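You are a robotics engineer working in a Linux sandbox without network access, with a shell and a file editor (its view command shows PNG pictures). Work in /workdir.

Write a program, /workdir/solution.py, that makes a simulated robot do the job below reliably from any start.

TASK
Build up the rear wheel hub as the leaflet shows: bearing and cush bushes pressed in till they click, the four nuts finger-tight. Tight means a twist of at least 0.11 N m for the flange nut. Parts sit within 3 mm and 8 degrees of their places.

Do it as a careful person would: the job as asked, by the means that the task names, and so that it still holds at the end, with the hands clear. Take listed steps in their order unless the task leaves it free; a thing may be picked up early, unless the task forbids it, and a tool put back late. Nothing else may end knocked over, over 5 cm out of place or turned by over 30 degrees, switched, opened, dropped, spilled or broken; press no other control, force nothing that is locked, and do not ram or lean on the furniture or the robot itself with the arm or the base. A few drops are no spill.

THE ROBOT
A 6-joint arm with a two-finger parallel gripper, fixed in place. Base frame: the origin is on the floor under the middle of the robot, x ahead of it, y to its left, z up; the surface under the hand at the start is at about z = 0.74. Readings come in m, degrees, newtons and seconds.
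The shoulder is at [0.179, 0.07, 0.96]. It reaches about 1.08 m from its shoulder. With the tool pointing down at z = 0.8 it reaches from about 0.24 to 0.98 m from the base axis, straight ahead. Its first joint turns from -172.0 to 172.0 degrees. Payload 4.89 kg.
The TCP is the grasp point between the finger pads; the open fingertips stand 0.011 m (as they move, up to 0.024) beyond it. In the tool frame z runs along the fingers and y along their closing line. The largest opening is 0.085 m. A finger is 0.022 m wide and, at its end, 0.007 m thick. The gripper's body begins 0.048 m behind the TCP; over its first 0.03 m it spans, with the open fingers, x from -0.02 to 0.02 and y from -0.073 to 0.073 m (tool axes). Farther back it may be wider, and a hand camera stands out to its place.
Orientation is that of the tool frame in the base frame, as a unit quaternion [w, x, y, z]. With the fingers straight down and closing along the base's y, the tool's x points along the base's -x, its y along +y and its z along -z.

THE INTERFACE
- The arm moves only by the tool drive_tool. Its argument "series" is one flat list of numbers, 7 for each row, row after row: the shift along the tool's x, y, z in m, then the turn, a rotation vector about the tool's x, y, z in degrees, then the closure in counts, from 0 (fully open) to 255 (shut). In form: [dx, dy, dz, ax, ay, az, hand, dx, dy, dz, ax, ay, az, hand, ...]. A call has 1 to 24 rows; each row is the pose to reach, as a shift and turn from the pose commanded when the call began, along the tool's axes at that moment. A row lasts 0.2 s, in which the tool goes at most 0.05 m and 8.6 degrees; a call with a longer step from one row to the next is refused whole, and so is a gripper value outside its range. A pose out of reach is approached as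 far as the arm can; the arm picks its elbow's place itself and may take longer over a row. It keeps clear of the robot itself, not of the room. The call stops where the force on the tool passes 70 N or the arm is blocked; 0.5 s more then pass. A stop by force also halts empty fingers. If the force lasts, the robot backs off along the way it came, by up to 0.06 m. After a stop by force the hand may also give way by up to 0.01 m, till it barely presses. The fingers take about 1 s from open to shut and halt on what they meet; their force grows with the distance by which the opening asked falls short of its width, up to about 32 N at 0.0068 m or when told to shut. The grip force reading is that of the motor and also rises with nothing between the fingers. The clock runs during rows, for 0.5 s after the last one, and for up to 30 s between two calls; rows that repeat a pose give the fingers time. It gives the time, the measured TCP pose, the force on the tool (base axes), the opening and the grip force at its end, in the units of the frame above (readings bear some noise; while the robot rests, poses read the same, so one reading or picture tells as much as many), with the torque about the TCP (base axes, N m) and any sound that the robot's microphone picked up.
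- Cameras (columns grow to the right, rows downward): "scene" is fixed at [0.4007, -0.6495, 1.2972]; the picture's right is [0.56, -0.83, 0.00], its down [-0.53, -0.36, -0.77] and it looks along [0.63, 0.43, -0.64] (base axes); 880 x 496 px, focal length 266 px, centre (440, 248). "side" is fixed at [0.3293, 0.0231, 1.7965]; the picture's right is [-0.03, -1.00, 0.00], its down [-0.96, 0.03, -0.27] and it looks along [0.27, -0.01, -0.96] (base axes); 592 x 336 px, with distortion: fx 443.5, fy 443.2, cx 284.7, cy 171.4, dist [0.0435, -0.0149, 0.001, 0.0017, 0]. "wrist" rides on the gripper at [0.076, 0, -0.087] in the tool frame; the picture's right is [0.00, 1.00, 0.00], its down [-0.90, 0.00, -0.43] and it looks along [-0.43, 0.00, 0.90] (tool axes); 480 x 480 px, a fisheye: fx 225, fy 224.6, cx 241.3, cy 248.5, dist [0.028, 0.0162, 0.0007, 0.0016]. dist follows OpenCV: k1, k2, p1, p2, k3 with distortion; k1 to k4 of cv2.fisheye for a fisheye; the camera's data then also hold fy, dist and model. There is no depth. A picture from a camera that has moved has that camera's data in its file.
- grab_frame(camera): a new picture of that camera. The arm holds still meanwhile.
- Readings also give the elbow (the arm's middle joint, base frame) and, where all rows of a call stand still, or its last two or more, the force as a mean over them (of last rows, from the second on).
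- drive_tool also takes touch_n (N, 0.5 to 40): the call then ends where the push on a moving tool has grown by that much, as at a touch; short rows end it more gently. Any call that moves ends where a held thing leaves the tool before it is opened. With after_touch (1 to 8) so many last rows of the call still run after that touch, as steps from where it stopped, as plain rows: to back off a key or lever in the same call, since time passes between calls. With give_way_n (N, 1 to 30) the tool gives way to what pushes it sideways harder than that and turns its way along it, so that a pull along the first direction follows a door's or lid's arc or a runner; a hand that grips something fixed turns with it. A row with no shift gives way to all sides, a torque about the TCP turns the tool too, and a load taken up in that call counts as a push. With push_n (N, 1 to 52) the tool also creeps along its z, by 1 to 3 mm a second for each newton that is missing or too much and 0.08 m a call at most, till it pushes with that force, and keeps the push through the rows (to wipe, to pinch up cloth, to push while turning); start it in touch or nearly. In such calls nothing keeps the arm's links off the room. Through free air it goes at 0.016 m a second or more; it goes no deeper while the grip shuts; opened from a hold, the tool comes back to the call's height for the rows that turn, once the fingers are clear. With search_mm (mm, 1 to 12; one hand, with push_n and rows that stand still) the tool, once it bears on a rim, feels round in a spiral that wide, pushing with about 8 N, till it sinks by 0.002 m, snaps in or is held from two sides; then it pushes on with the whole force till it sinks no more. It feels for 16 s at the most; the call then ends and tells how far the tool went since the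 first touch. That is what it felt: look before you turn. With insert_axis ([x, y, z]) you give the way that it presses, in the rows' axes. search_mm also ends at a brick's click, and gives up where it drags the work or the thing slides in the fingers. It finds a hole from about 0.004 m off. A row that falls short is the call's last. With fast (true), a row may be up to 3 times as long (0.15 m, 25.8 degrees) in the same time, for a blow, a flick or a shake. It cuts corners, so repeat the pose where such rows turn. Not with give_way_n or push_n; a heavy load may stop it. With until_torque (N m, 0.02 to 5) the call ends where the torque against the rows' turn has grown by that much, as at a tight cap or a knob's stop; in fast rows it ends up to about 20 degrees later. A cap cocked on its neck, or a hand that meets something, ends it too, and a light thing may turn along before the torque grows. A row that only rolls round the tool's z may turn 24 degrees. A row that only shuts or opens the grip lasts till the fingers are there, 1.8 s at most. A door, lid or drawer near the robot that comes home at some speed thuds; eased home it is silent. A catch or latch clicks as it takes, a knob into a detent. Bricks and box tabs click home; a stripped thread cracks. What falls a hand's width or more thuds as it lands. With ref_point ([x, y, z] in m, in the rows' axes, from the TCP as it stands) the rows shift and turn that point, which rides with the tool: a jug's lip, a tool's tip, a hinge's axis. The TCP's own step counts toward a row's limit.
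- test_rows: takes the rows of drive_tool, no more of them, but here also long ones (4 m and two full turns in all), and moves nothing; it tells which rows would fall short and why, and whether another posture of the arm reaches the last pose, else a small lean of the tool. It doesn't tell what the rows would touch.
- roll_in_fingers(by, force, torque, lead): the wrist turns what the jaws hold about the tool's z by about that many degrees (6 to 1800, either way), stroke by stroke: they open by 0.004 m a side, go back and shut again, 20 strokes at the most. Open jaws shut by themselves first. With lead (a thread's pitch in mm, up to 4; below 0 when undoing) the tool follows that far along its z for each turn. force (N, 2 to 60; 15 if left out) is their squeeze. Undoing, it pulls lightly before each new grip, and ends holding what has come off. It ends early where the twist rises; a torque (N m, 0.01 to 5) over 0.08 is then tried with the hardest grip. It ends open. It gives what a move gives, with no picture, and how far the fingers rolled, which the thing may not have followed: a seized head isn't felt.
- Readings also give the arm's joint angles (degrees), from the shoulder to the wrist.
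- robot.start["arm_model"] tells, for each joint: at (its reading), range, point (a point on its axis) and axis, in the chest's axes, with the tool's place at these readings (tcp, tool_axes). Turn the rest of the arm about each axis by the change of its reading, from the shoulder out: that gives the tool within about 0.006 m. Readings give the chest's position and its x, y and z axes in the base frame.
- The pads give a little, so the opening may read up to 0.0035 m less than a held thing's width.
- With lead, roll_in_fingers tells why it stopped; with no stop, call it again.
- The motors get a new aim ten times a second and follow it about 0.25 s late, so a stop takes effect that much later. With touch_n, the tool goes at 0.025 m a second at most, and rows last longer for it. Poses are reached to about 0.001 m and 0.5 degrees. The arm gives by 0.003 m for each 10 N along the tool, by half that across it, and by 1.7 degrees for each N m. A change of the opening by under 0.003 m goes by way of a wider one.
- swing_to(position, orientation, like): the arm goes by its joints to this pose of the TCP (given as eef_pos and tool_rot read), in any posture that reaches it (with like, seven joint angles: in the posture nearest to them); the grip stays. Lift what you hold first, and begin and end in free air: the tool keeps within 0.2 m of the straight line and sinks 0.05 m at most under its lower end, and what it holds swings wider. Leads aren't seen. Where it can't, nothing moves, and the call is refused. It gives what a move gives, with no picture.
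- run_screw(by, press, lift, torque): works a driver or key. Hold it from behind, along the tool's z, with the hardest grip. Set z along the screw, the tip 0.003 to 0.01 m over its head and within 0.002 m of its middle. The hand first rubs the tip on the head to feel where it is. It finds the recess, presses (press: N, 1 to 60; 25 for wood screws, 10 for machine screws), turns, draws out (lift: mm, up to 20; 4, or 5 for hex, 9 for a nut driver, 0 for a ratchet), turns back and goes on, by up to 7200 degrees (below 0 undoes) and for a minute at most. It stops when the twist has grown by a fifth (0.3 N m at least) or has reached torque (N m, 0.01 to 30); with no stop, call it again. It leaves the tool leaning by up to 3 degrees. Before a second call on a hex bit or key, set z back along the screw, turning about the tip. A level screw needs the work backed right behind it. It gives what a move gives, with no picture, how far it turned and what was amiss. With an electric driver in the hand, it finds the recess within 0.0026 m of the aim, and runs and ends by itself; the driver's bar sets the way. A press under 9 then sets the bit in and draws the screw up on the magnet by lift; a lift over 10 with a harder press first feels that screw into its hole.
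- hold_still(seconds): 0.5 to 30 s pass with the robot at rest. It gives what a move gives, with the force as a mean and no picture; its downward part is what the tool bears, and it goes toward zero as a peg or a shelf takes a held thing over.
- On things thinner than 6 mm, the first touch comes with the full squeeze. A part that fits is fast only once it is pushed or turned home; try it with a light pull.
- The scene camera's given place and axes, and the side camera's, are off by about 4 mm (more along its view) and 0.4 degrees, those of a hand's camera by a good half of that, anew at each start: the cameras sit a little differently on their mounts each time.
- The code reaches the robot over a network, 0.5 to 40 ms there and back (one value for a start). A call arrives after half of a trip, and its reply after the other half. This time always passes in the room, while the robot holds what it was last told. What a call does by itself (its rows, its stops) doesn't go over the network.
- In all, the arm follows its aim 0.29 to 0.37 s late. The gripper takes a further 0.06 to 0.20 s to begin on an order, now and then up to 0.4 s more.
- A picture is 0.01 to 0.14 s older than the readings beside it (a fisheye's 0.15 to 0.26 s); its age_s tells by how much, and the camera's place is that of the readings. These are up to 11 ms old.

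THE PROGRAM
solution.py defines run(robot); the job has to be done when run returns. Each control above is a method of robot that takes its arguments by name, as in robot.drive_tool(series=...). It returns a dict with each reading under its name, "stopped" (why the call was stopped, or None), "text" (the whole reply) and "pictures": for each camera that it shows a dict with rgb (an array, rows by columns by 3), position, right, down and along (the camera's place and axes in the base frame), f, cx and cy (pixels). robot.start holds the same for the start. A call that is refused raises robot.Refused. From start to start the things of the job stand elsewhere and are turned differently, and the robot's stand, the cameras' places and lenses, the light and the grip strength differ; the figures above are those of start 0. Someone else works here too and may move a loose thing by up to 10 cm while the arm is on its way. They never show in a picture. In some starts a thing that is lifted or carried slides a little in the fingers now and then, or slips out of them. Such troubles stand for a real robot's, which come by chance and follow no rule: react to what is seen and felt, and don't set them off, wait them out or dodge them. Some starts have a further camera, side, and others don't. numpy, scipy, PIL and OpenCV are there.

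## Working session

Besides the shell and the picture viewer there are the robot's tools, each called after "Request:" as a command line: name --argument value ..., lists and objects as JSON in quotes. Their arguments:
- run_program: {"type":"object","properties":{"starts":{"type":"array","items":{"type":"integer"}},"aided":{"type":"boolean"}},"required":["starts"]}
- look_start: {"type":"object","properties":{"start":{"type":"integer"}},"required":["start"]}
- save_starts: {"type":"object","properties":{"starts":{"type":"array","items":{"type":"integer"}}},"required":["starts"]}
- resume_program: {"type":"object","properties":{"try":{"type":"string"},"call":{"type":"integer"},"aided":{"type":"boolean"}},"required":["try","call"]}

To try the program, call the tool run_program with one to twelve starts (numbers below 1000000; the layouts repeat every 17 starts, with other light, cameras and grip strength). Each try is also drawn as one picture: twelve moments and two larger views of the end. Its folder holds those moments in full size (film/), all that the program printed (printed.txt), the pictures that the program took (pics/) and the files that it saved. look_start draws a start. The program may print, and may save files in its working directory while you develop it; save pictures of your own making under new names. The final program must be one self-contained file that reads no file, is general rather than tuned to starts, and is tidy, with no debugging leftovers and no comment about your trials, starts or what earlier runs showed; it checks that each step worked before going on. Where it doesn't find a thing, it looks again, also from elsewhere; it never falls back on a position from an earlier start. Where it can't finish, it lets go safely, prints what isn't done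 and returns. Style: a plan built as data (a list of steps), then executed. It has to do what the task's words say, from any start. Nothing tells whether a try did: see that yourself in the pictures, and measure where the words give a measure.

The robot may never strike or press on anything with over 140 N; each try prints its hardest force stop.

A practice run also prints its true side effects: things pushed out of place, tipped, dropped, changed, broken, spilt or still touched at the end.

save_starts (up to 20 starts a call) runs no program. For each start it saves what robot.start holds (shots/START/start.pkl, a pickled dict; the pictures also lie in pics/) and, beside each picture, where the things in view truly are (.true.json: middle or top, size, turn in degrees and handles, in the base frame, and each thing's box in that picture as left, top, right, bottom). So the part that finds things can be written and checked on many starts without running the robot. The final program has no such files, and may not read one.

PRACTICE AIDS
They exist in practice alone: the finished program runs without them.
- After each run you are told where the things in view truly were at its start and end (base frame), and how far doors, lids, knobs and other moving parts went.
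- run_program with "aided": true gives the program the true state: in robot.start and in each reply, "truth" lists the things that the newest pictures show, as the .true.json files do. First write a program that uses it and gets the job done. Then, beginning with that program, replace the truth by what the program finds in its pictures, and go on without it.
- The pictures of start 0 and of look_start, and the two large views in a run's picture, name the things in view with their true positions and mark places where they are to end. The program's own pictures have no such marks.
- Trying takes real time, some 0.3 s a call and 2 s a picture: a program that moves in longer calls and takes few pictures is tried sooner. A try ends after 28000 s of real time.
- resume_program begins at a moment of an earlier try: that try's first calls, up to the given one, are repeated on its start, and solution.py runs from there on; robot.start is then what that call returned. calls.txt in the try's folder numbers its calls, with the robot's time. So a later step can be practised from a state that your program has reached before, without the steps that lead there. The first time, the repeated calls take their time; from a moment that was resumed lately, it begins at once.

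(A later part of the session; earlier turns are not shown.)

```bash
cd /workdir; cat src/c_view* src/d_arm*
```

```text
# ---------------------------------------------------------------- seeing


class View:
    """A picture of the wrist's fisheye camera; mount is the error of its given place (shift, rotation vector)."""

    def __init__(self, picture, pose, opening, mount):
        self.image = picture["rgb"].astype(np.float32)
        u, _, vt = np.linalg.svd(np.array([picture["right"], picture["down"], picture["along"]], float).T)
        self.given = np.array(picture["position"], float), u @ vt
        self.focal = np.array([picture["f"], picture["fy"]])
        self.centre = np.array([picture["cx"], picture["cy"]])
        self.dist = picture["dist"]
        self.pose = pose
        self.correct(mount)
        self.clear = cv2.circle(np.zeros(self.image.shape[:2], np.float32), tuple(int(c) for c in self.centre), 233, 1, -1)
        for points in hand_pieces(opening)[:6]:
            self.disregard(pose.to_room(points), 7)

    def correct(self, mount):
        place, axes = self.given
        self.place = place + axes @ mount[:3]
        self.axes = axes @ Rotation.from_rotvec(mount[3:]).as_matrix()

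    def disregard(self, points, border):
        """Counts what shows of this convex body as hidden."""
        outline = cv2.convexHull(self.project(points).astype(np.int32))
        cv2.polylines(cv2.fillConvexPoly(self.clear, outline, 0), [outline], True, 0, border)

    @cached_property
    def tint(self):
        """The logarithms of red and of blue over green, less those of the green table."""
        colour = np.log(cv2.GaussianBlur(self.image, (0, 0), 0.6) + 6)
        tint = colour[..., ::2] - colour[..., 1:2]
        table = (tint.sum(-1) < -0.3) & (tint[..., 0] < 0) & (self.clear > 0)
        return tint - (np.median(tint[table], 0) if table.any() else -0.22)

    @cached_property
    def shade(self):
        """Brightness as a share of that of the table nearby."""
        table = (np.linalg.norm(self.tint, axis=-1) < 0.09) * self.clear
        green = self.image[..., 1]
        level = np.full_like(green, np.sum(green * table) / (np.sum(table) + 1))
        for size, least in ((30, 0.0), (8, 0.5)):
            weight = table * (green > least * level)
            level = (cv2.GaussianBlur(green * weight, (0, 0), size) + 0.01 * level) / (cv2.GaussianBlur(weight, (0, 0), size) + 0.01)
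        return green / (level + 1)

    @cached_property
    def cover(self):
        """How far each pixel shows something else than the green table, from 0 to 1."""
        return np.clip(np.maximum((np.linalg.norm(self.tint, axis=-1) - 0.06) / 0.2, (0.85 - self.shade) / 0.5), 0, 1).astype(np.float32)

    def _stretch(self, angle):
        a, k = angle * angle, self.dist
        return 1 + a * (k[0] + a * (k[1] + a * (k[2] + a * k[3])))

    def project(self, points):
        local = (np.asarray(points, float) - self.place) @ self.axes
        aside = np.hypot(local[..., 0], local[..., 1]) + 1e-12
        angle = np.arctan2(aside, local[..., 2])
        return local[..., :2] * (angle * self._stretch(angle) / aside)[..., None] * self.focal + self.centre

    def sample(self, image, points):
        """The values of one of this view's images at points in the room."""
        return values_at(image, self.project(points))

    def shows(self, points):
        return self.sample(self.clear, points) > 0.99


def values_at(image, pixels):
    grid = pixels.astype(np.float32).reshape(-1, pixels.shape[-2], 2)
    values = cv2.remap(image.astype(np.float32, copy=False), grid[..., 0], grid[..., 1], cv2.INTER_CUBIC)
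    return values.reshape(pixels.shape[:-1] + image.shape[2:])


class Grid:
    """A level, square raster whose rows follow each other along the heading."""

    def __init__(self, centre, half, cell, turn=0.0):
        self.centre, self.cell, self.half = at_height(centre, 0), cell, round(half / cell)
        self.axes = np.array([heading(turn), heading(turn + 90)])
        self.shape = (2 * self.half + 1,) * 2

    def point(self, index, z):
        return self.centre + (np.asarray(index) - self.half) * self.cell @ self.axes + z * UP

    def points(self, z):
        return self.point(np.moveaxis(np.indices(self.shape), 0, -1), z)

    def cells(self, points):
        index = np.rint((points - self.centre) @ self.axes.T / self.cell).astype(int) + self.half
        return tuple(np.moveaxis(np.clip(index, 0, 2 * self.half), -1, 0))


def match_holes(views, image_of, grid, z, holes, radius, turns):
    """Where a disc with these holes best matches the views: its middle, its turn and the likeness, up to 1."""
    points, local = grid.points(z), Grid((0, 0), radius, grid.cell, bearing_of(grid.axes[0])).points(0)
    disc = (np.linalg.norm(local, axis=-1) < radius).astype(np.float32)
    disc /= disc.sum()
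    patterns = []
    for turn in turns:
        pattern = np.all([np.linalg.norm(local - centre, axis=-1) > size for centre, size in mark_centres(holes, turn)], 0)
        pattern = pattern - np.sum(pattern * disc)
        patterns.append((pattern * disc / np.sqrt(np.sum(pattern ** 2 * disc))).astype(np.float32))
    likeness = []
    for view in views:
        flat = view.sample(image_of(view), points)
        spread = np.sqrt(np.maximum(cv2.filter2D(flat * flat, -1, disc) - cv2.filter2D(flat, -1, disc) ** 2, 0) + 0.003)
        weight = (cv2.filter2D(view.shows(points).astype(np.float32), -1, disc) > 0.85) / spread
        likeness.append([cv2.filter2D(flat, -1, pattern) * weight for pattern in patterns])
    if len(views) > 1:
        likeness = np.sort(ndimage.maximum_filter(np.array(likeness), size=(1, 1, 3, 3)), 0)[-2:]
    likeness = np.mean(likeness, 0)
    best = np.unravel_index(likeness.argmax(), likeness.shape)
    return grid.point(best[1:], z), turns[best[0]], likeness[best]


def brightness(view):
    return np.log(view.image.mean(-1) + 10)


def greyness(view):
    return -2 * np.linalg.norm(view.tint - (0.23, 0.17), axis=-1)


class Outline:
    """Evenly spread marks on the outline of a convex cloud of pixels, which follow the cloud as it moves."""

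    def __init__(self, pixels):
        corners = cv2.convexHull(pixels.astype(np.float32), returnPoints=False).ravel()
        following = np.roll(corners, -1)
        sides = pixels[following] - pixels[corners]
        lengths = np.linalg.norm(sides, axis=1) + 1e-9
        ends = np.cumsum(lengths)
        marks = np.linspace(0, ends[-1], int(np.clip(ends[-1] / 2.5, 12, 64)), endpoint=False) + 1e-6
        side = np.searchsorted(ends, marks)
        self.first, self.second = corners[side], following[side]
        self.part = (1 - (ends[side] - marks) / lengths[side])[:, None]
        self.normals = sides[side] @ [[0, -1], [1, 0]] / lengths[side, None]
        self.normals *= np.sign(np.sum(self.normals * (self.marks(pixels) - pixels.mean(0))))

    def marks(self, pixels):
        return pixels[self.first] * (1 - self.part) + pixels[self.second] * self.part

    def edges(self, view, pixels, reach, against_table):
        """The strongest edge within reach of each mark, and whether there is one; None where the hand is in the way."""
        offsets = np.arange(-reach - 1.5, reach + 1.6, 0.25)
        marks = self.marks(pixels)
        lines = marks[:, None] + offsets[:, None] * self.normals[:, None]
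        if against_table:
            slope = -ndimage.gaussian_filter1d(values_at(view.cover, lines), 3, axis=1, order=1) * 4
        else:
            colours = np.sqrt(values_at(view.image, lines).clip(0)) / 4
            slope = np.linalg.norm(ndimage.gaussian_filter1d(colours, 2.5, axis=1, order=1), axis=2) * 4
        each, best = np.arange(len(marks)), slope[:, 6:-6].argmax(1) + 6
        before, peak, after = (slope[each, best + shift] for shift in (-1, 0, 1))
        offset = offsets[best] + 0.125 * (before - after) / np.minimum(before - 2 * peak + after, -1e-9)
        seen = values_at(view.clear, marks) > 0.99
        return marks + offset[:, None] * self.normals, seen & (peak >= np.maximum(before, after)) & (peak > 0.06), seen


@dataclass
class Fit:
    values: np.ndarray
    support: float    # the share of the outline in view that lies on an edge


def fit_outlines(views, clouds, guess, scale, reaches, against_table=False):
    """Fits values, whose likely errors are scale, so that the outlines of clouds(view, values), in pixels, lie on edges.

    There is one round for each reach. Against the table, blur may swell the whole outline by a pixel or so.
    """
    guess, scale = np.array(guess, float), np.array(scale, float)
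    steps, swell = np.zeros(len(guess)), 0.0
    for reach in reaches:
        found = []
        for view in views:
            outlines = [(Outline(pixels), pixels) for pixels in clouds(view, guess + steps * scale)]
            found.append([(outline, *outline.edges(view, pixels, reach + swell / 2, against_table)) for outline, pixels in outlines])

        def gaps(trial):
            return np.concatenate([np.sum((edges - outline.marks(pixels)) * outline.normals, 1)[good]
                                   for view, sets in zip(views, found)
                                   for pixels, (outline, edges, good, _) in zip(clouds(view, guess + trial * scale), sets)])

        def swelling(gap):
            return np.clip(gap.mean(), 0, 1.4) if against_table and gap.size else 0.0

        def misfit(trial):
            gap = gaps(trial)
            return np.concatenate([gap - swelling(gap), 0.05 * trial])

        steps = least_squares(misfit, steps, loss="soft_l1", f_scale=0.25, max_nfev=8).x
        swell = swelling(gaps(steps))
    in_view = np.concatenate([seen for sets in found for *_, seen in sets])
    return Fit(guess + steps * scale, np.sum(np.abs(gaps(steps) - swell) < 0.65 * reaches[-1]) / max(in_view.sum(), in_view.size / 2))


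# ---------------------------------------------------------------- moving

BODY_RADIUS, ARM_LENGTH, WRIST_LENGTH, WRIST_AHEAD, WRIST_ASIDE, WRIST_RANGE = 0.155, 0.812, 0.242, 0.1, 0.133, 171
HOUSING = 0.05 * np.concatenate([ring(8), 0.7 * (ring(8) - UP), [-UP]])


class Trouble(Exception):
    """Something has not gone as it should, and is worth another try."""


class Stuck(Exception):
    """The job cannot go on."""


class Arm:
    """The robot's controls in terms of poses; clicks counts the catches heard to take, less those heard to let go."""

    def __init__(self, robot):
        self.robot, self.reading = robot, robot.start
        self.closure, self.mount = 0.0, np.zeros(6)
        self.clicks, self.popped = 0, False
        self.shoulder = np.add(self.reading["chest position"], self.reading["arm_model"]["point"][0])

    def call(self, control, **arguments):
        try:
            self.reading = getattr(self.robot, control)(**arguments)
        except self.robot.Refused as refusal:
            raise Trouble(f"{control} was refused: {refusal}") from refusal
        heard = self.reading.get("heard") or ""
        self.clicks += heard.count("snap") - heard.count("pop")
        self.popped |= "pop" in heard
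        return self.reading["stopped"]

    @property
    def place(self):
        return np.array(self.reading["eef_pos"], float)

    @property
    def axes(self):
        return Rotation.from_quat(np.roll(self.reading["tool_rot"], -1)).as_matrix()

    @property
    def opening(self):
        return self.reading["opening"]

    @property
    def wrist(self):
        return self.reading["joint angles"][-1]

    @property
    def twist(self):
        """The torque against turning a nut down."""
        return self.reading["torque"][2]

    @property
    def pose(self):
        """The pose as measured, with the yaw counted as the wrist is wound."""
        wound = self.reading["joint angles"][0] - self.wrist
        yaw, tilt, cant = Rotation.from_matrix(self.axes * [-1, 1, -1]).as_euler("ZYX", degrees=True)
        return Pose(self.place, wound + wrap(yaw - wound), -tilt, cant)

    def step_to(self, pose):
        turn = Rotation.from_matrix(self.axes.T @ pose.axes).as_rotvec(degrees=True)
        return *((pose.place - self.place) @ self.axes), *turn

    def drive(self, steps, **options):
        """Runs these steps, each a shift and a turn in the tool's axes; tells why they were stopped, if they were."""
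        return self.call("drive_tool", series=[float(number) for step in steps for number in (*step, self.closure)], **options)

    def posture(self, pose):
        """The wrist's three corners at this pose, from the hand to the forearm, and how far the hand is rolled."""
        wrist, (across, _, along) = pose.backed_off(WRIST_LENGTH).place, pose.axes.T
        plane = bearing_of(wrist - self.shoulder) - math.degrees(math.asin(min(1, WRIST_ASIDE / apart(wrist, self.shoulder))))
        left = heading(plane + 90)
        ahead = np.cross(along, left) / math.sqrt(1 - (along @ left) ** 2)
        roll = math.degrees(math.atan2(across @ np.cross(along, ahead), -across @ ahead))
        corners = wrist - np.cumsum([0 * UP, WRIST_AHEAD * ahead, WRIST_ASIDE * left], 0)
        return corners, pose.yaw - plane + wrap(roll - pose.yaw + plane)

    def reaches(self, pose):
        (*_, forearm), roll = self.posture(pose)
        clear_of_body = apart(forearm, self.shoulder) > BODY_RADIUS + 0.9 * max(0, self.shoulder[2] + 0.01 - forearm[2])
        return clear_of_body and math.dist(forearm, self.shoulder) <= ARM_LENGTH and abs(roll) <= WRIST_RANGE

    def within_reach(self, pose):
        """The pose, drawn in toward the shoulder as far as needed."""
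        stretch = self.posture(pose)[0][2] - self.shoulder
        return pose.shifted(-1.15 * max(0, np.linalg.norm(stretch) - ARM_LENGTH) * heading(bearing_of(stretch)))

    def cloud(self, pose, opening):
        """Points on the hand, the wrist and the forearm at this pose; all but the fingers are set low, as a margin."""
        hand, (first, second, third) = hand_cloud(opening), self.posture(pose)[0]
        spine = np.concatenate([np.linspace(1.15 * first - 0.15 * second, second, 4), np.linspace(second, 1.1 * third - 0.1 * second, 5),
                                np.linspace(third, 0.7 * third + 0.3 * self.shoulder, 6)])
        return np.concatenate([pose.to_room(hand) - 0.006 * (hand[:, 2:] < -0.03) * UP, (spine[:, None] + HOUSING).reshape(-1, 3)])

    def move(self, *goals, step=0.047):
        """Goes through free air on straight lines, as far as they are within reach, and comes to rest."""
        poses = [self.pose]
        for start, goal in zip((self.pose, *goals), goals):
            for pose in start.way_to(goal, step, 7.8):
                poses += poses[-1].way_to(self.within_reach(pose), step + 0.001, 8.1)
        poses = poses[1:] + poses[-1:]
        for first in range(0, len(poses), 22):
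            rows = poses[first:first + 22]
            if self.drive(map(self.step_to, rows)) or math.dist(self.place, rows[-1].place) > 0.02:
                raise Trouble(f"the arm was stopped: {self.reading['stopped'] or 'it fell short'}")

    def settle(self, goal):
        """Takes up a pose close by as exactly as the arm can."""
        self.call("swing_to", position=goal.place.tolist(), like=self.reading["joint angles"],
                  orientation=np.roll(Rotation.from_matrix(goal.axes).as_quat(), 1).tolist())

    def feel(self, shift, force, step=0.001):
        """Makes this shift slowly till the push has grown by this force; tells whether it has."""
        count = min(24, math.ceil(np.linalg.norm(shift) / step))
        return bool(self.drive([(*(shift @ self.axes) * (row + 1) / count, 0, 0, 0) for row in range(count)], touch_n=force))

    def set_opening(self, opening):
        """Sets the opening that the next move takes up."""
        self.closure = float(np.clip(255 * (1 - opening / 0.085), 0, 255))

    def grip(self, opening):
        self.set_opening(opening)
        self.drive([np.zeros(6)])

    def look(self):
        return View(self.robot.grab_frame(camera="wrist")["pictures"]["wrist"], self.pose, self.opening, self.mount)

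    def look_from(self, *poses):
        self.move(*poses)
        return self.look()
```

```bash
cd /workdir; cat src/e_hub* src/f_stray*
```

```text
# ---------------------------------------------------------------- the hub


@dataclass
class Hub:
    """The middle of the hub's top face, and the heading from the bench's front to its back, in line with two pockets."""
    top: np.ndarray
    turn: float

    def __post_init__(self):
        self.columns = [(self.spot(0, 0, 0.06), 0.069), (self.top, 0.056)]

    @property
    def table(self):
        return self.top[2] - HUB_HEIGHT

    def spot(self, back, left, height):
        """A point given from the hub's foot."""
        return self.top + back * heading(self.turn) + left * heading(self.turn + 90) + (height - HUB_HEIGHT) * UP

    def offsets(self, point):
        """How far a point lies behind the hub, and to its left."""
        return (point - self.top) @ heading(self.turn), (point - self.top) @ heading(self.turn + 90)

    def solids(self):
        """Clouds of points round its plate, and round its body as built so far."""
        plate = [self.spot(back, left, height) for back in np.linspace(-PLATE_HALF, PLATE_HALF, 9)
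                 for left in np.linspace(-PLATE_HALF, PLATE_HALF, 9) for height in (0, PLATE_HEIGHT)]
        return plate, np.concatenate([circle(top, radius) for top, radius in self.columns + [(self.spot(0, 0, 0), 0.069)]])

    def in_sight(self, view, points):
        """Whether its broad columns leave these points in view."""
        free = np.ones(points.shape[:-1], bool)
        for top, radius in self.columns:
            if radius > 0.05:
                share = (top[2] - points[..., 2:]) / (view.place[2] - points[..., 2:])
                free &= (share[..., 0] < 0) | (np.linalg.norm(points + share * (view.place - points) - top, axis=-1) > radius)
        return free

    def resting_levels(self, points, reach):
        """The lowest and the highest level at which something of this reach can rest over each of these points."""
        away = np.linalg.norm((points - self.top)[..., :2], axis=-1)
        lowest = self.table + PLATE_HEIGHT * (np.abs(self.offsets(points)).max(0) < PLATE_HALF - 0.003)
        highest = np.full(away.shape, self.table + PLATE_HEIGHT)
        for top, radius in self.columns:
            beyond = np.linalg.norm((points - top)[..., :2], axis=-1) - radius
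            np.maximum(lowest, top[2] - np.where(away < 0.05, 0.025, 0.006), out=lowest, where=beyond < -0.002)
            np.maximum(highest, top[2], out=highest, where=beyond < reach)
        return lowest - 0.003, highest + 0.003


def find_hub(arm):
    """Sweeps the room till the hub's holes show, and returns their rough place."""
    level = NOMINAL_TABLE + HUB_HEIGHT
    arm.set_opening(0.085)
    arm.move(Pose(at_height(arm.place, NOMINAL_TABLE + 0.36), arm.pose.yaw))
    for radius, bearings in ((0.55, (-65, -30, 5, 40)), (0.62, (-82, -48, -12, 22, 58))):
        bearings = sorted(bearings, reverse=bearing_of(arm.place) > np.mean(bearings))
        views = [arm.look_from(Pose(at_height(radius * heading(way), NOMINAL_TABLE + 0.36), way, 20)) for way in bearings]
        top, _, likeness = match_holes(views, brightness, Grid((0.45, 0), 0.85, 0.003), level, HUB_HOLES, 0.053, range(0, 90, 15))
        if likeness < 0.6:
            continue
        facing = bearing_of(top)
        view = arm.look_from(Pose(top + 0.2 * UP, facing), Pose(top + 0.11 * UP, facing))
        top, turn, likeness = match_holes([view], brightness, Grid(top, 0.085, 0.001), level, HUB_HOLES, 0.053, range(0, 90, 3))
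        if likeness > 0.5:
            return Hub(top, facing + wrap(turn - facing, 90))
        arm.move(Pose(top + 0.27 * UP, facing))
    raise Trouble("the hub is nowhere to be seen")


def measure_hub(arm, hub):
    """Touches the hub and views it all round, which gives both its place and the error of the camera's mount."""
    arm.set_opening(0)
    beside_pockets = hub.top + POCKET_RING * heading(hub.turn + 135)
    arm.move(Pose(beside_pockets + 0.05 * UP, hub.turn + 45))
    if not arm.feel(-0.045 * UP, 2):
        raise Trouble("the hub's top is not where it was seen")
    level = arm.place[2] - fingertip(0)
    arm.set_opening(0.085)
    hub = Hub(at_height(hub.top, level), hub.turn)
    views = [arm.look_from(Pose(hub.spot(back, left, HUB_HEIGHT + height), hub.turn + yaw)) for back, left, height, yaw in (
        (0, 0, 0.075, 45), (0, 0, 0.075, 120), (0, 0, 0.15, 90), (0, 0.08, 0.12, 0), (0, -0.08, 0.12, 0),
        (0, 0, 0.075, -40), (0, 0, 0.075, -120), (0, -0.06, 0.15, -90), (0, 0, 0.12, -20))]

    def holes(view, values):
        view.correct(values[3:])
        return [view.project(circle(at_height(values, level) + centre, radius)) for centre, radius in mark_centres(HUB_HOLES, values[2])]

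    fit = fit_outlines(views, holes, [*hub.top[:2], hub.turn, *np.zeros(6)], [0.002, 0.002, 2, *[0.002] * 3, *[0.005] * 3], (7, 3, 1.5))
    if fit.support < 0.5:
        raise Trouble("the hub's holes do not show clearly")
    arm.mount = fit.values[3:]
    return Hub(at_height(fit.values, level), fit.values[2])


# ---------------------------------------------------------------- parts that have fallen


def news(before, view, kind, anchor):
    """How far each pixel speaks for (up to 1) or against a part of this kind that has come since the earlier view from there."""
    old, new = (np.log(cv2.GaussianBlur(each.image, (0, 0), 0.7) + 15) for each in (before, view))
    old = ndimage.shift(old, (*(view.project(anchor) - before.project(anchor))[::-1], 0), order=1) + np.median(new - old, (0, 1))
    change = np.clip((np.maximum(new - cv2.dilate(old, None), cv2.erode(old, None) - new).max(-1) - 0.05) / 0.25, 0, 1)
    warm = view.tint @ [1, -1]
    neutral = np.maximum((greyness(view) + 0.55) / 0.25, (0.3 - view.shade) / 0.1)
    likely = {"brass": (warm - 0.35) / 0.4, "blue": np.maximum(neutral, (-warm - 0.1) / 0.2)}.get(kind.colour, neutral).clip(0, 1)
    return ((likely * (0.35 + 1.15 * change) - 0.5) * view.clear * before.clear).astype(np.float32)


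def window(view, image, part):
    """The values of an image round the part, and how far the part covers each of them."""
    outline = cv2.convexHull(np.rint(8 * view.project(part.to_room(part.kind.hull))).astype(np.int32))
    first = np.clip(outline.min((0, 1)) // 8, 0, len(image) - 1)
    last = np.maximum(outline.max((0, 1)) // 8 + 2, first + 1)
    values = image[first[1]:last[1], first[0]:last[0]]
    return values, cv2.fillConvexPoly(np.zeros(values.shape, np.uint8), outline - 8 * first, 255, cv2.LINE_AA, 3) / 255


def newcomers(earlier, views, kind, hub):
    """Parts of this kind, in any attitude, that show in the views and not in the earlier ones; the clearest first."""
    images = [news(*pair, kind, hub.top) for pair in zip(earlier, views)]
    grid, random = Grid(hub.top, 0.32, 0.004, hub.turn), np.random.default_rng(0)
    lowest, highest = hub.resting_levels(grid.points(0), 0.3 * kind.radius)
    points = np.array([grid.points(hub.table + height) for height in np.arange(0.006, 0.135, 0.006)])
    possible = (points[..., 2] > lowest + 0.006) & (points[..., 2] < highest + max(kind.radius, kind.height / 2))
    seen = [possible & hub.in_sight(view, points + 0.006 * UP) for view in views]
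    pixels = [view.project(points) for view in views]

    def placed(values):
        """The part with this middle and this axis."""
        foot = values[3:] * -np.sign(values[5])
        part = Part(kind, values[:3], bearing_of(foot), math.degrees(math.acos(-foot[2])))
        return replace(part, spot=part.spot - part.height / 2 * UP)

    def windows(part):
        return [window(view, image, part) for view, image in zip(views, images) if hub.in_sight(view, part.middle + 0.006 * UP)]

    def merit(values):
        part, cell = placed(values), grid.cells(values[:3])
        sunk = values[2] - min(kind.radius, kind.height / 2) < lowest[cell] or part.to_room(kind.hull)[:, 2].min() < hub.table - 0.003
        if sunk or part.spot[2] > highest[cell] or apart(values, middle) > 0.006 + kind.radius:
            return -math.inf
        return sum(np.sum(image * cover) for image, cover in windows(part))

    for _ in range(3):
        rough = sum(values_at(cv2.GaussianBlur(image.clip(-0.1), (0, 0), 400 * kind.radius), where) * free
                    for image, where, free in zip(images, pixels, seen))
        middle = points[np.unravel_index(rough.argmax(), rough.shape)]
        tries = np.hstack([random.normal(middle, 0.003 + 0.15 * kind.radius, (200, 3)), random.normal(size=(200, 3))])
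        for spread in np.geomspace(0.6, 0.04, 14):
            tries[:, 3:] /= np.linalg.norm(tries[:, 3:], axis=1, keepdims=True)
            best = np.array(sorted(tries, key=merit)[-8:])
            tries = np.vstack([best, random.normal(np.repeat(best, 8, 0), spread * np.repeat([0.003 + 0.2 * kind.radius, 0.7], 3))])
        part = placed(best[-1])
        support = sum(np.sum(image * cover) / (np.sum(cover) + 1) for image, cover in windows(part))
        LOG("newcomer", None, part, support, hub)
        if support < 0.55:
            return
        yield part
        for image, cover in windows(part):
            image[:] = np.minimum(image, 0)
```

```bash
cd /workdir; cat src/f_bench*
```

```text
# ---------------------------------------------------------------- the bench


def warmth(view, points):
    """Well over 0 on brass, well under 0 on blue."""
    return view.sample(view.tint, points) @ [1, -1]


def has_colour(views, part):
    """Whether the colour of its kind shows on a part; a bearing on its rim may show no blue."""
    points = part.to_room(np.concatenate([circle(up * part.kind.height * UP, out * part.kind.radius, 12)
                                          for up, out in ((1, 0.3), (1, 0.7), (0.6, 0.7), (0.3, 0.5))]))
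    coldest, warmest = np.median([np.percentile(warmth(view, points), (20, 80)) for view in views], 0)
    colour = "blue" if coldest < -0.2 else "brass" if warmest > 0.35 else "black"
    return colour == part.kind.colour or (colour == "black" and part.kind is BEARING and part.lean == LYING)


def top_shows(views, part):
    """Whether close views bear out that a part stands: a bearing shows its broad blue seal, brass a dark bore."""
    def round_top(view, values, radius):
        return values(view, circle(part.spot + part.height * UP, radius))

    def light(view, points):
        return view.sample(brightness(view), points)

    kind = part.kind
    if kind is BEARING:
        return all(np.mean(round_top(views[-1], warmth, radius) < -0.2) > 0.75 for radius in (0.0105, 0.0145))
    return kind.colour != "brass" or max(
        np.median(round_top(view, light, kind.bore + 0.0012) - round_top(view, light, kind.bore - 0.0012)) for view in views) > 0.12


def fit_part(views, part, reaches):
    """The part as the views show it near where it is thought to be, and the share of its outline that fits."""
    def placed(values):
        return Part(part.kind, at_height(values, part.spot[2]), values[2], part.lean)

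    def clouds(view, values):
        return [view.project(placed(values).to_room(points)) for points in part.kind.outlines]

    leeway = [0.003, 0.003, 15 if part.lean == LYING else 3 * part.kind.square]
    fit = fit_outlines(views, clouds, [*part.spot[:2], part.turn], leeway, reaches, against_table=not part.kind.marks)
    return placed(fit.values), fit.support


def recognise(views, spot, reaches, may_lie, close_to=None):
    """The small part that stands or lies near this spot, and the share of its outline that fits.

    In close views, close_to is the kind that is expected.
    """
    def credible(part):
        return has_colour(views, part) and (not close_to or part.lean == LYING or top_shows(views, part))

    def best_of(guesses):
        fits = [fit_part(views, guess, reaches) for guess in guesses if has_colour(views, guess)]
        return max([(part, support) for part, support in fits if credible(part)],
                   key=lambda fit: fit[1] + 0.12 * (fit[0].kind is close_to), default=(None, 0))

    standing = best_of([Part(kind, spot) for kind in SMALL_KINDS] + [Part(NUT, spot, lean=UPSIDE_DOWN)] * may_lie)
    if standing[1] > 0.9 or not may_lie:
        return standing
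    lying = best_of(Part(kind, spot, turn, LYING) for kind in SMALL_KINDS for turn in range(0, 360 if kind is NUT else 180, 45))
    return lying if lying[1] > max(0.6, standing[1] + 0.12) else standing


def find_sprocket(views, grid, table, reaches):
    """The sprocket, on whichever rest it fits best, and the share of its outline that fits."""
    turns, fits = np.arange(0, 90, 3000 * grid.cell), [(None, 0)]
    for rest in SPROCKET_RESTS:
        top, turn, likeness = match_holes(views, greyness, grid, table + rest + SPROCKET.height, SPROCKET_HOLES, 0.066, turns)
        if likeness > 0.3:
            nearest = sorted(views, key=lambda view: apart(view.place, top))[:3]
            fits.append(fit_part(nearest, Part(SPROCKET, at_height(top, table + rest), turn), reaches))
    return max(fits, key=lambda fit: fit[1])


def turn_of_carrier(view, spot):
    """The rough turn of the carrier, from where its studs shine."""
    rings = spot + 0.036 * UP + (STUD_RING + np.linspace(-0.003, 0.003, 5))[:, None, None] * ring(180)
    shine = np.where(view.shows(rings), view.sample(brightness(view), rings), np.nan)
    shine = np.nan_to_num(shine - np.nanmedian(shine)).mean(0).reshape(4, 45).sum(0)
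    return 2 * ndimage.gaussian_filter1d(shine, 2, mode="wrap").argmax() - 45


def examine(views, part, table):
    """What close views show where this part is thought to be, and the share of its outline that fits."""
    reaches = (8, 3, 2)
    if part.kind is SPROCKET:
        return find_sprocket(views, Grid(part.spot, 0.085, 0.001), table, reaches[1:])
    if part.kind is CARRIER:
        spot = fit_part(views, Part(CARRIER_DISC, part.spot), reaches)[0].spot
        return fit_part(views, Part(CARRIER, spot, turn_of_carrier(views[-1], spot)), reaches[1:])
    return recognise(views, part.spot, reaches, True, part.kind)


def offset_in_fingers(view, part):
    """How far along the tool's x a part in the fingers shows from where it is thought to be; 0 if it is too dim to tell."""
    kind, across = part.kind, view.pose.axes[:, 0]
    if kind.square:
        found, support = fit_part([view], part, (5, 2))
        return (found.spot - part.spot) @ across if support > 0.45 else math.inf
    offsets = np.arange(-0.007, 0.007, 0.0001)
    tops = (part.spot + kind.height * UP + offsets[:, None] * across)[:, None]
    outside, inside = (view.sample(brightness(view), tops + (kind.bore + more) * ring(40)) for more in (0.0007, -0.0007))
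    contrast = np.sort(outside - inside)[:, :24].mean(1)
    return offsets[contrast.argmax()] if contrast.max() > 0.34 else 0.0


def disc(radius, size=None):
    span = np.arange(-round(size or radius), round(size or radius) + 1)
    return (np.hypot(span, span[:, None]) <= radius).astype(np.uint8)


def large_patches(mask, side):
    """What of the mask a square of so many cells a side can cover, turned any way."""
    span = np.arange(-side, side + 1)
    squares = [np.maximum(np.abs(span * x + span[:, None] * y), np.abs(span * y - span[:, None] * x)) <= side / 2
               for x, y, _ in ring(40)[:10]]
    return np.any([cv2.morphologyEx(mask.astype(np.uint8), cv2.MORPH_OPEN, square.astype(np.uint8)) for square in squares], 0)


def peaks(image, size, least):
    return np.argwhere((image == ndimage.maximum_filter(image, size)) & (image > least))


class Bench:
    """A map of the bench round the hub, made from views of it: the loose parts, and how high other things stand."""

    def __init__(self, hub, views, earlier=None):
        self.hub, self.views = hub, views
        self.grid = Grid(hub.top, 0.56, 0.002, hub.turn)
        self.points = self.grid.points(hub.table)
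        self.back, self.left = hub.offsets(self.points)
        self.plate = np.maximum(np.abs(self.back), np.abs(self.left)) < PLATE_HALF + 0.002
        self.covered = np.maximum(self.hull(0.004), self.hull(0.018) * self.hull(0.03)) * ~self.plate
        self.large = large_patches(self.covered > 0.4, 24)
        sprocket, support = find_sprocket(views, Grid(hub.top, 0.5, 0.003), hub.table, (3, 2, 1.3))
        LOG("sprocket", None, support)
        found = self.find_carrier() + [sprocket] * int(support > 0.5) + self.find_small_parts(may_lie=bool(earlier))
        known = [part for part in earlier.parts if part.known] if earlier else []
        self.parts = [next((old for old in known if apart(old.spot, new.spot) < 0.004), new) for new in found]
        self.low = self.low_things()
        self.tall = earlier.tall if earlier else self.tall_things()

    def hull(self, height):
        """How far each cell at this height is covered in all the views that show it."""
        points = self.points + height * UP
        return np.min([np.where(view.shows(points), view.sample(view.cover, points), 1) for view in self.views], 0).clip(0, 1)

    def around(self, point, radius):
        return np.hypot(*np.moveaxis(self.points - point, -1, 0)[:2]) <= radius

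    def best_views(self, point):
        """The nearest views in which neither the hand nor the hub hides the point."""
        def hidden(view):
            ray = point + np.linspace(0, 0.4, 40)[:, None] * (view.place - point) - self.hub.top
            return np.any((np.hypot(ray[:, 0], ray[:, 1]) < 0.07) & (ray[:, 2] < 0.01)) or not view.shows(circle(point, 0.012)).all()
        return sorted((view for view in self.views if not hidden(view)), key=lambda view: apart(view.place, point))[:3]

    def find_small_parts(self, may_lie):
        small = self.covered * ~ndimage.binary_dilation(self.large, iterations=2) * (np.abs(self.left) < 0.53)
        parts = []
        for cell in peaks(cv2.GaussianBlur(small, (0, 0), 3.5), 11, 0.17):
            spot = self.grid.point(cell, self.hub.table)
            views = self.best_views(spot)
            part, support = recognise(views, spot, (4, 2, 1.3), may_lie) if views else (None, 0)
            if support > 0.4 and all(apart(part.spot, other.spot) > 0.015 for other in parts):
                parts.append(part)
        return parts

    def find_carrier(self):
        covered = self.hull(0.022) * ~self.plate
        inner, rim = disc(26).astype(np.float32), (disc(37) - disc(30, 37)).astype(np.float32)
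        roundness = cv2.filter2D(covered, -1, inner / inner.sum()) - cv2.filter2D(covered, -1, rim / rim.sum())
        return [Part(CARRIER, self.grid.point(cell, self.hub.table)) for cell in peaks(roundness, 30, 0.62)]

    def low_things(self):
        """The heights of what is neither a part nor the hub, all counted as low."""
        heights = np.where(self.covered > 0.4, 0.03, 0.0)
        for part in self.parts:
            if part.kind is SPROCKET:
                heights[self.around(part.spot, 0.125) & (heights > 0)] = 0.01
            else:
                heights[self.around(part.spot, 1.3 * part.spread + 0.004)] = 0
        return np.maximum(heights * ndimage.binary_opening(heights, disc(3)), self.plate * PLATE_HEIGHT).astype(np.float32)

    def tall_things(self):
        """The heights of the wall and of the large things in front of it: leaflets, which lean back."""
        free = ndimage.binary_opening(self.low < 0.015, np.ones((3, 3)))
        wall = np.percentile(np.max(np.where(free, self.back, -1), 0), 75)
        standing = self.large & ~free & (self.back > 0.14) & (self.back < wall - 0.02) & (free.mean(0) > 0.2)
        front = ndimage.grey_erosion(np.min(np.where(standing, self.back, 1), 0), 5)
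        return np.maximum(np.clip(2.9 * (self.back - front), 0, 0.28), self.back > wall).astype(np.float32)

    def add_stray(self, stray):
        """Enters a fallen part, in place of whatever the map had made of it."""
        self.parts = [part for part in self.parts if part.kind.square != stray.kind.square or apart(part.spot, stray.spot) > 0.015] + [stray]
        near = self.around(stray.spot, stray.spread + 0.04) & ~self.plate
        np.minimum(self.low, np.clip(stray.spot[2] - self.hub.table, 0, 0.01), out=self.low, where=near)

    def heights(self, but):
        """How high things stand over the table, but for one part."""
        heights = np.maximum(self.low, self.tall)
        parts = [(part.spot + (part.height + 0.004) * UP, part.spread + 0.002) for part in self.parts if part is not but]
        for top, radius in self.hub.columns + parts:
            np.maximum(heights, top[2] - self.hub.table, out=heights, where=self.around(top, radius))
        return heights


class Space:
    """The room round a part, for planning how to get at it."""

    def __init__(self, bench, part):
        self.bench, self.grid, self.table = bench, bench.grid, bench.hub.table
        self.heights = bench.heights(part)
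        self.margins = [cv2.dilate(self.heights + 0.002 * cells * (self.heights > 0.03), disc(cells)) for cells in (1, 3, 6)]
        self.room = ndimage.distance_transform_edt(self.heights == 0) * self.grid.cell

    def crowding(self, clouds):
        """A cost that grows as these clouds of points come nearer to other things, and is endless if they touch."""
        points = np.concatenate(clouds)
        heights, cells = points[:, 2] - self.table, self.grid.cells(points)
        return (math.inf, 1.5, 0.4, 0)[sum(np.all(heights > margin[cells]) for margin in self.margins)]

    def poor_sight(self, part, pose):
        """A cost for what hides a part from the camera at this pose, and for what shows behind it instead of the table."""
        camera = pose.to_room(CAMERA_PLACE)

        def blocked(height, span):
            rim = circle(part.spot + height * UP, part.spread + 0.002, 8)
            rays = rim + np.linspace(*span, 30)[:, None, None] * (camera - rim)
            return np.any((rays[..., 2] > self.table) & (rays[..., 2] < self.table + self.heights[self.grid.cells(rays)]), 0).mean()

        return blocked(0.004, (0.05, 1)) + 2 * blocked(part.height, (0.02, 1)) + 1.5 * blocked(part.height, (-0.5, 0))

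    def free_spot(self):
        """A roomy place within easy reach, not far from the hub."""
        bench = self.bench
        away = np.linalg.norm(bench.points[..., :2], axis=-1)
        merit = np.minimum(self.room, 0.11) - 0.1 * np.hypot(bench.back, bench.left) - 0.3 * np.maximum(0.52 - away, 0)
        merit[(away > 0.75) | (away < 0.42) | (bench.back > 0.05)] = -1
        return self.grid.point(np.unravel_index(merit.argmax(), merit.shape), self.table)
```

```bash
cd /workdir; cat src/g_job*
```

```text
# ---------------------------------------------------------------- fetching parts

TRAVEL_HEIGHT, AISLE, FINGER_PLAY, DRAG_LENGTH = 0.19, 0.1, 0.014, 0.07
SURVEY_POSES = ((0.06, 0, 0, 10), (0.06, 0.3, 0, 10), (-0.11, 0.3, 0, 5), (-0.11, 0, 0, 5), (-0.11, -0.3, 0, 5), (0.06, -0.3, 0, 10),
                (0.1, -0.08, -90, 0))  # behind the hub, to its left, yaw, tilt
LOOKOUTS = ((0.09, 0.06, -65, 0), (-0.03, 0.05, -20, 0), (-0.03, -0.05, 20, 0), (0.09, -0.06, 65, 0))
GRASPS = (((0,), (0,)), ((0,), (0.006, -0.006)), ((8, -8, 15, -15, 22, -22), (0,)), ((30, -30, 38, -38, 45, -45), (0,)),
          ((-50, -55, -60), (0,)))  # tilts, and offsets along the tool's x, from the best to the worst


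@dataclass
class Held:
    """A part in the fingers: its middle in the tool frame, its turn less the tool's yaw, and the tilt that holds it upright."""
    kind: Kind
    width: float
    middle: np.ndarray
    turn: float
    tilt: float

    def pose_for(self, foot, yaw, tilt=0):
        pose = Pose(foot + self.kind.height / 2 * UP, yaw, tilt)
        return pose.shifted(-pose.axes @ self.middle)

    def part_at(self, pose):
        """The part as it is with the hand upright at this pose."""
        return Part(self.kind, pose.to_room(self.middle) - self.kind.height / 2 * UP, pose.yaw + self.turn)


def upright_tilt(part, grasp):
    """The tilt at which the hand holds a part upright once it has taken it; only a nut's two ends differ."""
    foot_ahead = abs(wrap(grasp.yaw - part.turn)) < 90 if part.kind is NUT else grasp.tilt >= 0
    return wrap(grasp.tilt - (part.lean if foot_ahead else -part.lean))


def cheapest(options, cost):
    """The option that costs least, or None if none is possible."""
    least, best = min(((cost(option), option) for option in options), key=lambda pair: pair[0], default=(math.inf, None))
    return best if least < math.inf else None


class Workplace:
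    """The arm at the bench: it knows the hub, what lies about, what it holds and which tries have failed where."""

    def __init__(self, robot):
        self.arm = Arm(robot)
        self.hub = self.bench = self.held = None
        self.surveys, self.failures, self.catches = 0, [], 0
        self.in_doubt = True   # whether the map needs making anew
        self.astray = False    # whether a part has been taken up and neither fitted nor put down
        self.earlier = None    # views of the hub from before the present step

    def travel(self, goal):
        """Goes to a pose over everything on the bench, keeping in front of the leaflets on the way."""
        def above(pose):
            return pose.shifted(max(0, self.hub.table + TRAVEL_HEIGHT - pose.place[2]) * UP)

        def in_aisle(pose):
            return pose.shifted(-max(0, self.hub.offsets(pose.place)[0] - AISLE) * heading(self.hub.turn))

        start, end = above(self.arm.pose), above(goal)
        self.arm.move(start, in_aisle(start), in_aisle(end), end, goal)

    def views_from(self, poses, height, aside=0.0):
        self.arm.set_opening(0.085)
        views = []
        for back, left, yaw, tilt in poses:
            self.travel(Pose(self.hub.spot(back, left + aside, height), self.hub.turn + yaw, tilt))
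            views.append(self.arm.look())
            LOG("view", self, height)
        return views

    def look_round_hub(self):
        return self.views_from(LOOKOUTS, 0.2)

    def survey(self):
        """Maps the bench if the map is in doubt, from other places each time."""
        if self.in_doubt:
            self.bench = Bench(self.hub, self.views_from(SURVEY_POSES, 0.28, (0, 0.06, -0.06)[self.surveys % 3]), self.bench)
            self.surveys, self.in_doubt = self.surveys + 1, False
            LOG("survey", self)

    def failed_yaws(self, part):
        return [yaw for spot, yaw in self.failures if apart(spot, part.spot) < 0.015]

    def note_failure(self, part):
        self.failures.append((part.spot, self.arm.pose.yaw))

    @contextmanager
    def working_at(self, part):
        """Notes what fails here, so that the next try comes from another side."""
        try:
            yield
        except Trouble:
            self.note_failure(part)
            raise

    def choose(self, kind):
        """The likeliest part of this kind; the farther along the bench a thing lies, the likelier it is of another kit."""
        def doubt(part):
            if part.kind is kind:
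                mistaken = -0.5 * part.known
            elif kind.square or part.kind.square or (part.kind.colour == "brass") != (kind.colour == "brass"):
                return math.inf
            else:
                mistaken = 0.3 * part.known + 0.45 * (part.kind.colour != kind.colour) + {TUBE: 0.4, BUSH: 0.12}.get(kind, 0)
            aside = abs(self.hub.offsets(part.spot)[1])
            return aside + 0.5 * (aside > 0.42) + mistaken + 0.1 * len(self.failed_yaws(part))

        self.survey()
        part = cheapest(self.bench.parts, doubt)
        if part is None:
            raise Trouble(f"no {kind.name} is to be seen")
        return part

    def hover_over(self, pose, kind):
        return self.arm.within_reach(pose.backed_off(0.05 + 0.75 * min(kind.radius, 0.054)))

    def approach_cost(self, space, part, opening, pose):
        """How awkward it is to look at a part and then to bring the hand to this pose at it."""
        failed = sum(max(0, 1 - abs(pose.yaw - yaw) / 50) for yaw in self.failed_yaws(part))
        if failed > 1.7 or not self.arm.reaches(pose):
            return math.inf
        hover = self.hover_over(pose, part.kind)
        return (space.crowding([self.arm.cloud(each, opening) for each in (pose, pose.backed_off(0.025), hover)])
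                + space.poor_sight(part, hover) + 3 * failed
                + math.hypot(pose.tilt, pose.cant) / 15 + abs(pose.yaw - self.hub.turn) / 600
                + min(abs(pose.yaw - self.arm.pose.yaw), 20) / 100)

    def plan_grasp(self, part, righting=False):
        """The most upright grasp at which the hand is clear of everything else, or None.

        With righting, a grasp comes first from which a fallen part can be turned up by a quarter.
        """
        kind, space, lying = part.kind, Space(self.bench, part), part.lean == LYING
        line = part.to_room((kind.height - kind.depth) * UP) if lying else part.spot + (kind.height - kind.depth) * UP
        line[2] = max(line[2], self.hub.table + 0.001 + 0.008 * lying)
        yaws = part.turn + np.arange(-540, 541, 180 if lying else 90) if lying or kind.square else bearing_of(line) + np.arange(-180, 181, 8)

        def grasp(yaw, tilt, offset):
            pose = Pose(line, yaw, tilt)
            offset -= 0 if lying else 0.011 * math.sin(math.radians(tilt))
            return pose.shifted(pose.axes @ [offset, kind.aside, -fingertip(kind.width)])

        def grasps(tilts, offsets=(0,)):
            return [grasp(yaw, tilt, offset) for yaw in yaws for tilt in tilts for offset in offsets]

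        choices = [grasps(*choice) for choice in GRASPS]
        if righting and part.lean:
            choices.insert(0, [pose for pose in grasps((42, -48)) if abs(upright_tilt(part, pose)) < part.lean])
        cost = partial(self.approach_cost, space, part, kind.width + FINGER_PLAY)
        return next(filter(None, (cheapest(poses, cost) for poses in choices)), None)

    def plan_drag(self, part):
        """Where the shut fingers, leaning any way, can bear on a part's top, and the shift that takes it into the open."""
        space = Space(self.bench, part)
        top, facing = part.spot + part.height * UP, bearing_of(part.spot)

        def bearing_on_top(yaw, way, lean):
            pose = Pose.leaning(top, facing + yaw, facing + way, lean)
            points = pose.to_room(hand_cloud(0))
            return pose.shifted(top - points[points[:, 2] < points[:, 2].min() + 0.0005].mean(0))

        def shift_cost(shift):
            way = np.linspace(0, 1, 8)[:, None] * shift
            poses, room = [pose.shifted(by) for by in way], space.room[space.grid.cells(part.spot + way)]
            if room.min() < min(part.spread + 0.003, room[0]) or not all(map(self.arm.reaches, poses)):
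                return math.inf
            return 0.01 * space.crowding([self.arm.cloud(each, 0) for each in poses]) + 0.4 * shift @ heading(facing) - min(room[-1], 0.06)

        pose = cheapest([bearing_on_top(yaw, way, lean) for yaw in range(-135, 136, 15) for way in range(-30, 31, 10)
                         for lean in (15, 22, 30, 38, 44, 50, 55)], partial(self.approach_cost, space, part, 0))
        shift = cheapest(DRAG_LENGTH * ring(24), shift_cost) if pose else None
        if shift is None:
            raise Trouble(f"the hand cannot get at the {part.kind.name}")
        return pose, shift

    def plan_side_view(self, part, grasp, opening):
        """A pose from over which a part shows from another side than from over this grasp, or None."""
        space = Space(self.bench, part)

        def cost(pose):
            hover = self.hover_over(pose, part.kind)
            if not self.arm.reaches(hover):
                return math.inf
            return (space.crowding([self.arm.cloud(hover, opening)]) + space.poor_sight(part, hover)
                    + abs(abs(pose.yaw - grasp.yaw) - 80) / 100 + 10 * pose.place[2] + abs(pose.yaw - self.hub.turn) / 600)

        return cheapest([Pose(part.middle + rise * UP, grasp.yaw + side * turn)
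                         for rise in (0, 0.03) for side in (1, -1) for turn in (50, 65, 80, 95, 110)], cost)

    def plan_rescue(self, stray):
        """Any grasp that will lift a fallen part, with the opening for it, or None; a flat part is taken along its axis."""
        kind, space = stray.kind, Space(self.bench, stray)
        yaws = bearing_of(stray.spot) + np.arange(-180, 181, 15)
        if kind.square:
            choices = [[(Pose.leaning(stray.to_room((kind.height - depth) * UP), yaw, stray.turn, stray.lean), 0) for yaw in yaws]
                       for depth in (kind.depth, 0.003, -0.002)]
        else:
            choices = [[(Pose(stray.middle + rise * UP, yaw, tilt), offset) for yaw in yaws for tilt in tilts for offset in offsets
                        for rise in np.arange(-0.002, stray.height / 2 - 0.002, max(0.003, stray.height / 8))] for tilts, offsets in GRASPS]

        def opening(pose):
            width = max(2 * kind.radius, np.ptp(stray.to_room(kind.hull) @ pose.axes[:, 1]))
            return round(kind.width + 0.012 if kind.square else width + 0.006 + 0.3 * kind.radius, 3)

        def cost(pose):
            return self.approach_cost(space, stray, opening(pose), pose) + 60 * opening(pose) + 250 * (not kind.square) * pose.place[2]

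        for choice in choices:
            grasp = cheapest([pose.shifted(pose.axes @ [offset, kind.aside, -fingertip(kind.width)]) for pose, offset in choice], cost)
            if grasp:
                return grasp, opening(grasp)
        return None

    def plan_access(self, part, righting=False):
        """The best way to get at a part: the hand's pose and opening, and the deed that follows."""
        grasp = self.plan_grasp(part, righting) if part.lean in (UPRIGHT, LYING, UPSIDE_DOWN) else None
        if grasp:
            return grasp, part.kind.width + FINGER_PLAY, partial(self.take, part, grasp)
        rescue = self.plan_rescue(part) if part.lean else None
        if rescue:
            return *rescue, partial(self.rescue, part, *rescue)
        pose, shift = self.plan_drag(part)
        return pose, 0, partial(self.drag, part, pose, shift)

    def hover(self, pose, kind, opening):
        self.arm.set_opening(opening)
        goal, now = self.hover_over(pose, kind), self.arm.pose
        if np.linalg.norm(goal.place - now.place) > 0.03 or np.linalg.norm(goal.angles - now.angles) > 15:
            self.travel(goal)

    def inspect(self, part):
        """Looks at a part from close by, a small one from two sides, and corrects the map."""
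        pose, opening, _ = self.plan_access(part)
        views = []
        for each in filter(None, (not part.kind.square and self.plan_side_view(part, pose, opening), pose)):
            self.hover(each, part.kind, opening)
            views.append(self.arm.look())
            LOG("view", self, 0)
            for solid in self.hub.solids():
                views[-1].disregard(solid, 3)
        found, support = examine(views, part, self.hub.table)
        LOG("inspect", self, part, found, support, len(views))
        if support < (0.5 if part.kind.square else 0.6):
            raise Trouble(f"the {part.kind.name} is not where it was seen")
        part.kind, part.spot, part.turn, part.lean, part.known = found.kind, found.spot, found.turn, found.lean, True

    def drag(self, part, pose, shift):
        """Slides a part that cannot be grasped where it is."""
        arm = self.arm
        self.hover(pose, part.kind, 0)
        arm.move(pose.shifted(0.006 * UP))
        arm.settle(pose.shifted(0.006 * UP))
        if arm.feel(-0.014 * UP, 4):
            LOG("drag", self, pose, shift, arm.place - pose.place)
            arm.drive([(*(shift @ arm.axes) * row / 12, 0, 0, 0) for row in range(1, 13)])
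            LOG("dragged", self, arm.reading["contact_force"])
            part.spot = part.spot + shift
        arm.move(arm.pose.shifted(0.02 * UP))

    def hold(self, part, width, tilt):
        """Counts a part as being in the fingers."""
        arm = self.arm
        middle = (part.middle - arm.place) @ arm.axes * [1, 0, 1] - [0, part.kind.aside, 0]
        self.held, self.astray = Held(part.kind, width, middle, part.turn - arm.pose.yaw, tilt), True
        self.bench.parts.remove(part)
        return self.held

    def take(self, part, grasp):
        arm, kind = self.arm, part.kind
        self.hover(grasp, kind, kind.width + FINGER_PLAY)
        approach = grasp.backed_off(kind.depth + 0.008)
        arm.move(approach)
        arm.settle(approach)
        if arm.feel(grasp.place - approach.place, 4, 0.003) and np.linalg.norm(arm.place - grasp.place) > 0.002:
            raise Trouble(f"the fingers met something at the {kind.name}")
        arm.grip(0)
        by_flange = kind is NUT and part.lean == UPRIGHT and arm.opening > 0.0167
        if by_flange or not -0.0035 < arm.opening - kind.width < 0.004:
            raise Trouble(f"the fingers missed the {kind.name}")
        held = self.hold(part, kind.width, upright_tilt(part, grasp))
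        if not held.tilt:
            offset = offset_in_fingers(arm.look(), held.part_at(arm.pose))
            held.middle[0] += offset if abs(offset) < 0.003 else 0
            LOG("bore", self, offset)
        LOG("took", self, grasp)
        arm.move(arm.pose.shifted(0.03 * UP))
        self.check_hold()

    def rescue(self, stray, grasp, opening):
        """Takes a part from wherever it has fallen, and sets it on the open table."""
        arm, kind = self.arm, stray.kind
        self.hover(grasp, kind, opening)
        arm.move(grasp.backed_off(0.025))
        arm.settle(grasp.backed_off(0.025))
        if arm.feel((0.031 + 0.004 * kind.square) * grasp.axes[:, 2], 3, 0.0015):
            arm.move(arm.pose.backed_off(fingertip(kind.width) - fingertip(opening) + 0.0005))
        LOG("rescue", self, grasp, opening)
        arm.grip(0)
        least = 0.9 * kind.width if kind.square else 0.007
        if arm.opening < least or arm.feel(-0.03 * grasp.axes[:, 2], 20, 0.002) or arm.opening < least:
            raise Trouble(f"the fallen {kind.name} could not be lifted")
        self.hold(stray, least + 0.003, 0 if kind.square else grasp.tilt)
        self.put_down()
        self.in_doubt = True

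    def on_map(self, part):
        """Whether a part that has fallen is on the map, standing or lying on the table, and can be fetched as any other."""
        kind = part.kind
        plain = part.lean < 12 if kind.square else part.spot[2] < self.hub.table + 0.012
        return plain and len(self.failed_yaws(part)) < 3 and any(
            apart(other.spot, part.spot) < 0.018 and (other.kind is kind or not (kind.square or other.kind.square)) for other in self.bench.parts)

    def check_hold(self):
        held = self.held
        if self.arm.opening < held.width - 0.005:
            self.held = None
            raise Trouble(f"the {held.kind.name} has slipped out of the fingers")

    def check_slide(self):
        self.check_hold()
        held = self.held
        slide = offset_in_fingers(self.arm.look(), held.part_at(self.arm.pose))
        LOG("slide", self, slide)
        if abs(slide) > 0.0014:
            raise Trouble(f"the {held.kind.name} has slid in the fingers")

    def let_go(self):
        """Opens the fingers a little and draws them back."""
        self.held = None
        self.arm.grip(self.arm.opening + 0.012)
        self.arm.move(self.arm.pose.backed_off(0.035))

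    def put_down(self):
        """Sets what is held on a free place of the table, as nearly upright as the hand can tilt."""
        arm, held, space = self.arm, self.held, Space(self.bench, None)
        lean = next(lean for lean in (UPRIGHT, LYING, -LYING, UPSIDE_DOWN) if -61 < wrap(held.tilt + lean) < 46)
        spot, tilt, back = space.free_spot(), wrap(held.tilt + lean), 180 * (lean < 0)

        def cost(pose):
            if not arm.reaches(pose):
                return math.inf
            crowding = space.crowding([arm.cloud(each, held.kind.width + 0.01) for each in (pose, pose.backed_off(0.035))])
            return min(crowding, 9) + abs(wrap(pose.yaw + back - bearing_of(spot))) / 200

        pose = cheapest([held.pose_for(spot + 0.008 * UP, bearing_of(spot) + yaw, tilt) for yaw in range(-165, 166, 15)], cost)
        if pose is None:
            raise Trouble(f"there is no place to put the {held.kind.name} down")
        self.travel(pose.shifted(0.012 * UP))
        self.check_hold()
        arm.feel(-0.046 * UP, 2)
        self.check_hold()
        self.let_go()
        self.bench.parts.append(Part(held.kind, spot, pose.yaw + back + held.turn * held.kind.square, abs(lean), True))
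        self.astray = False

    def fetch(self, kind):
        """Ends with a part of this kind held upright; one that cannot be had so is first set up at a better place."""
        for _ in range(12):
            part = self.choose(kind)
            expected = part.spot
            with self.working_at(part):
                self.inspect(part)
                if part.kind is not kind:
                    self.note_failure(part)
                if part.kind is not kind or apart(part.spot, expected) > 0.012:
                    continue
                *_, deed = self.plan_access(part, righting=True)
                deed()
            if self.held and not self.held.tilt and abs(self.held.middle[0]) < 0.004:
                return
            if self.held:
                self.put_down()
        raise Trouble(f"no {kind.name} could be taken")

    def recover(self):
        """Frees the hand after a trouble. Unless a part was simply put down again, the map is then in doubt."""
        self.in_doubt = True
        for _ in range(4):
            try:
                if not self.held:
                    return self.let_go()
                self.arm.move(self.arm.pose.shifted(0.03 * UP))
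                self.check_hold()
                self.put_down()
                self.in_doubt = False
                return
            except Trouble as trouble:
                print(f"While freeing the hand: {trouble}")
        raise Stuck("the hand cannot be freed")
```

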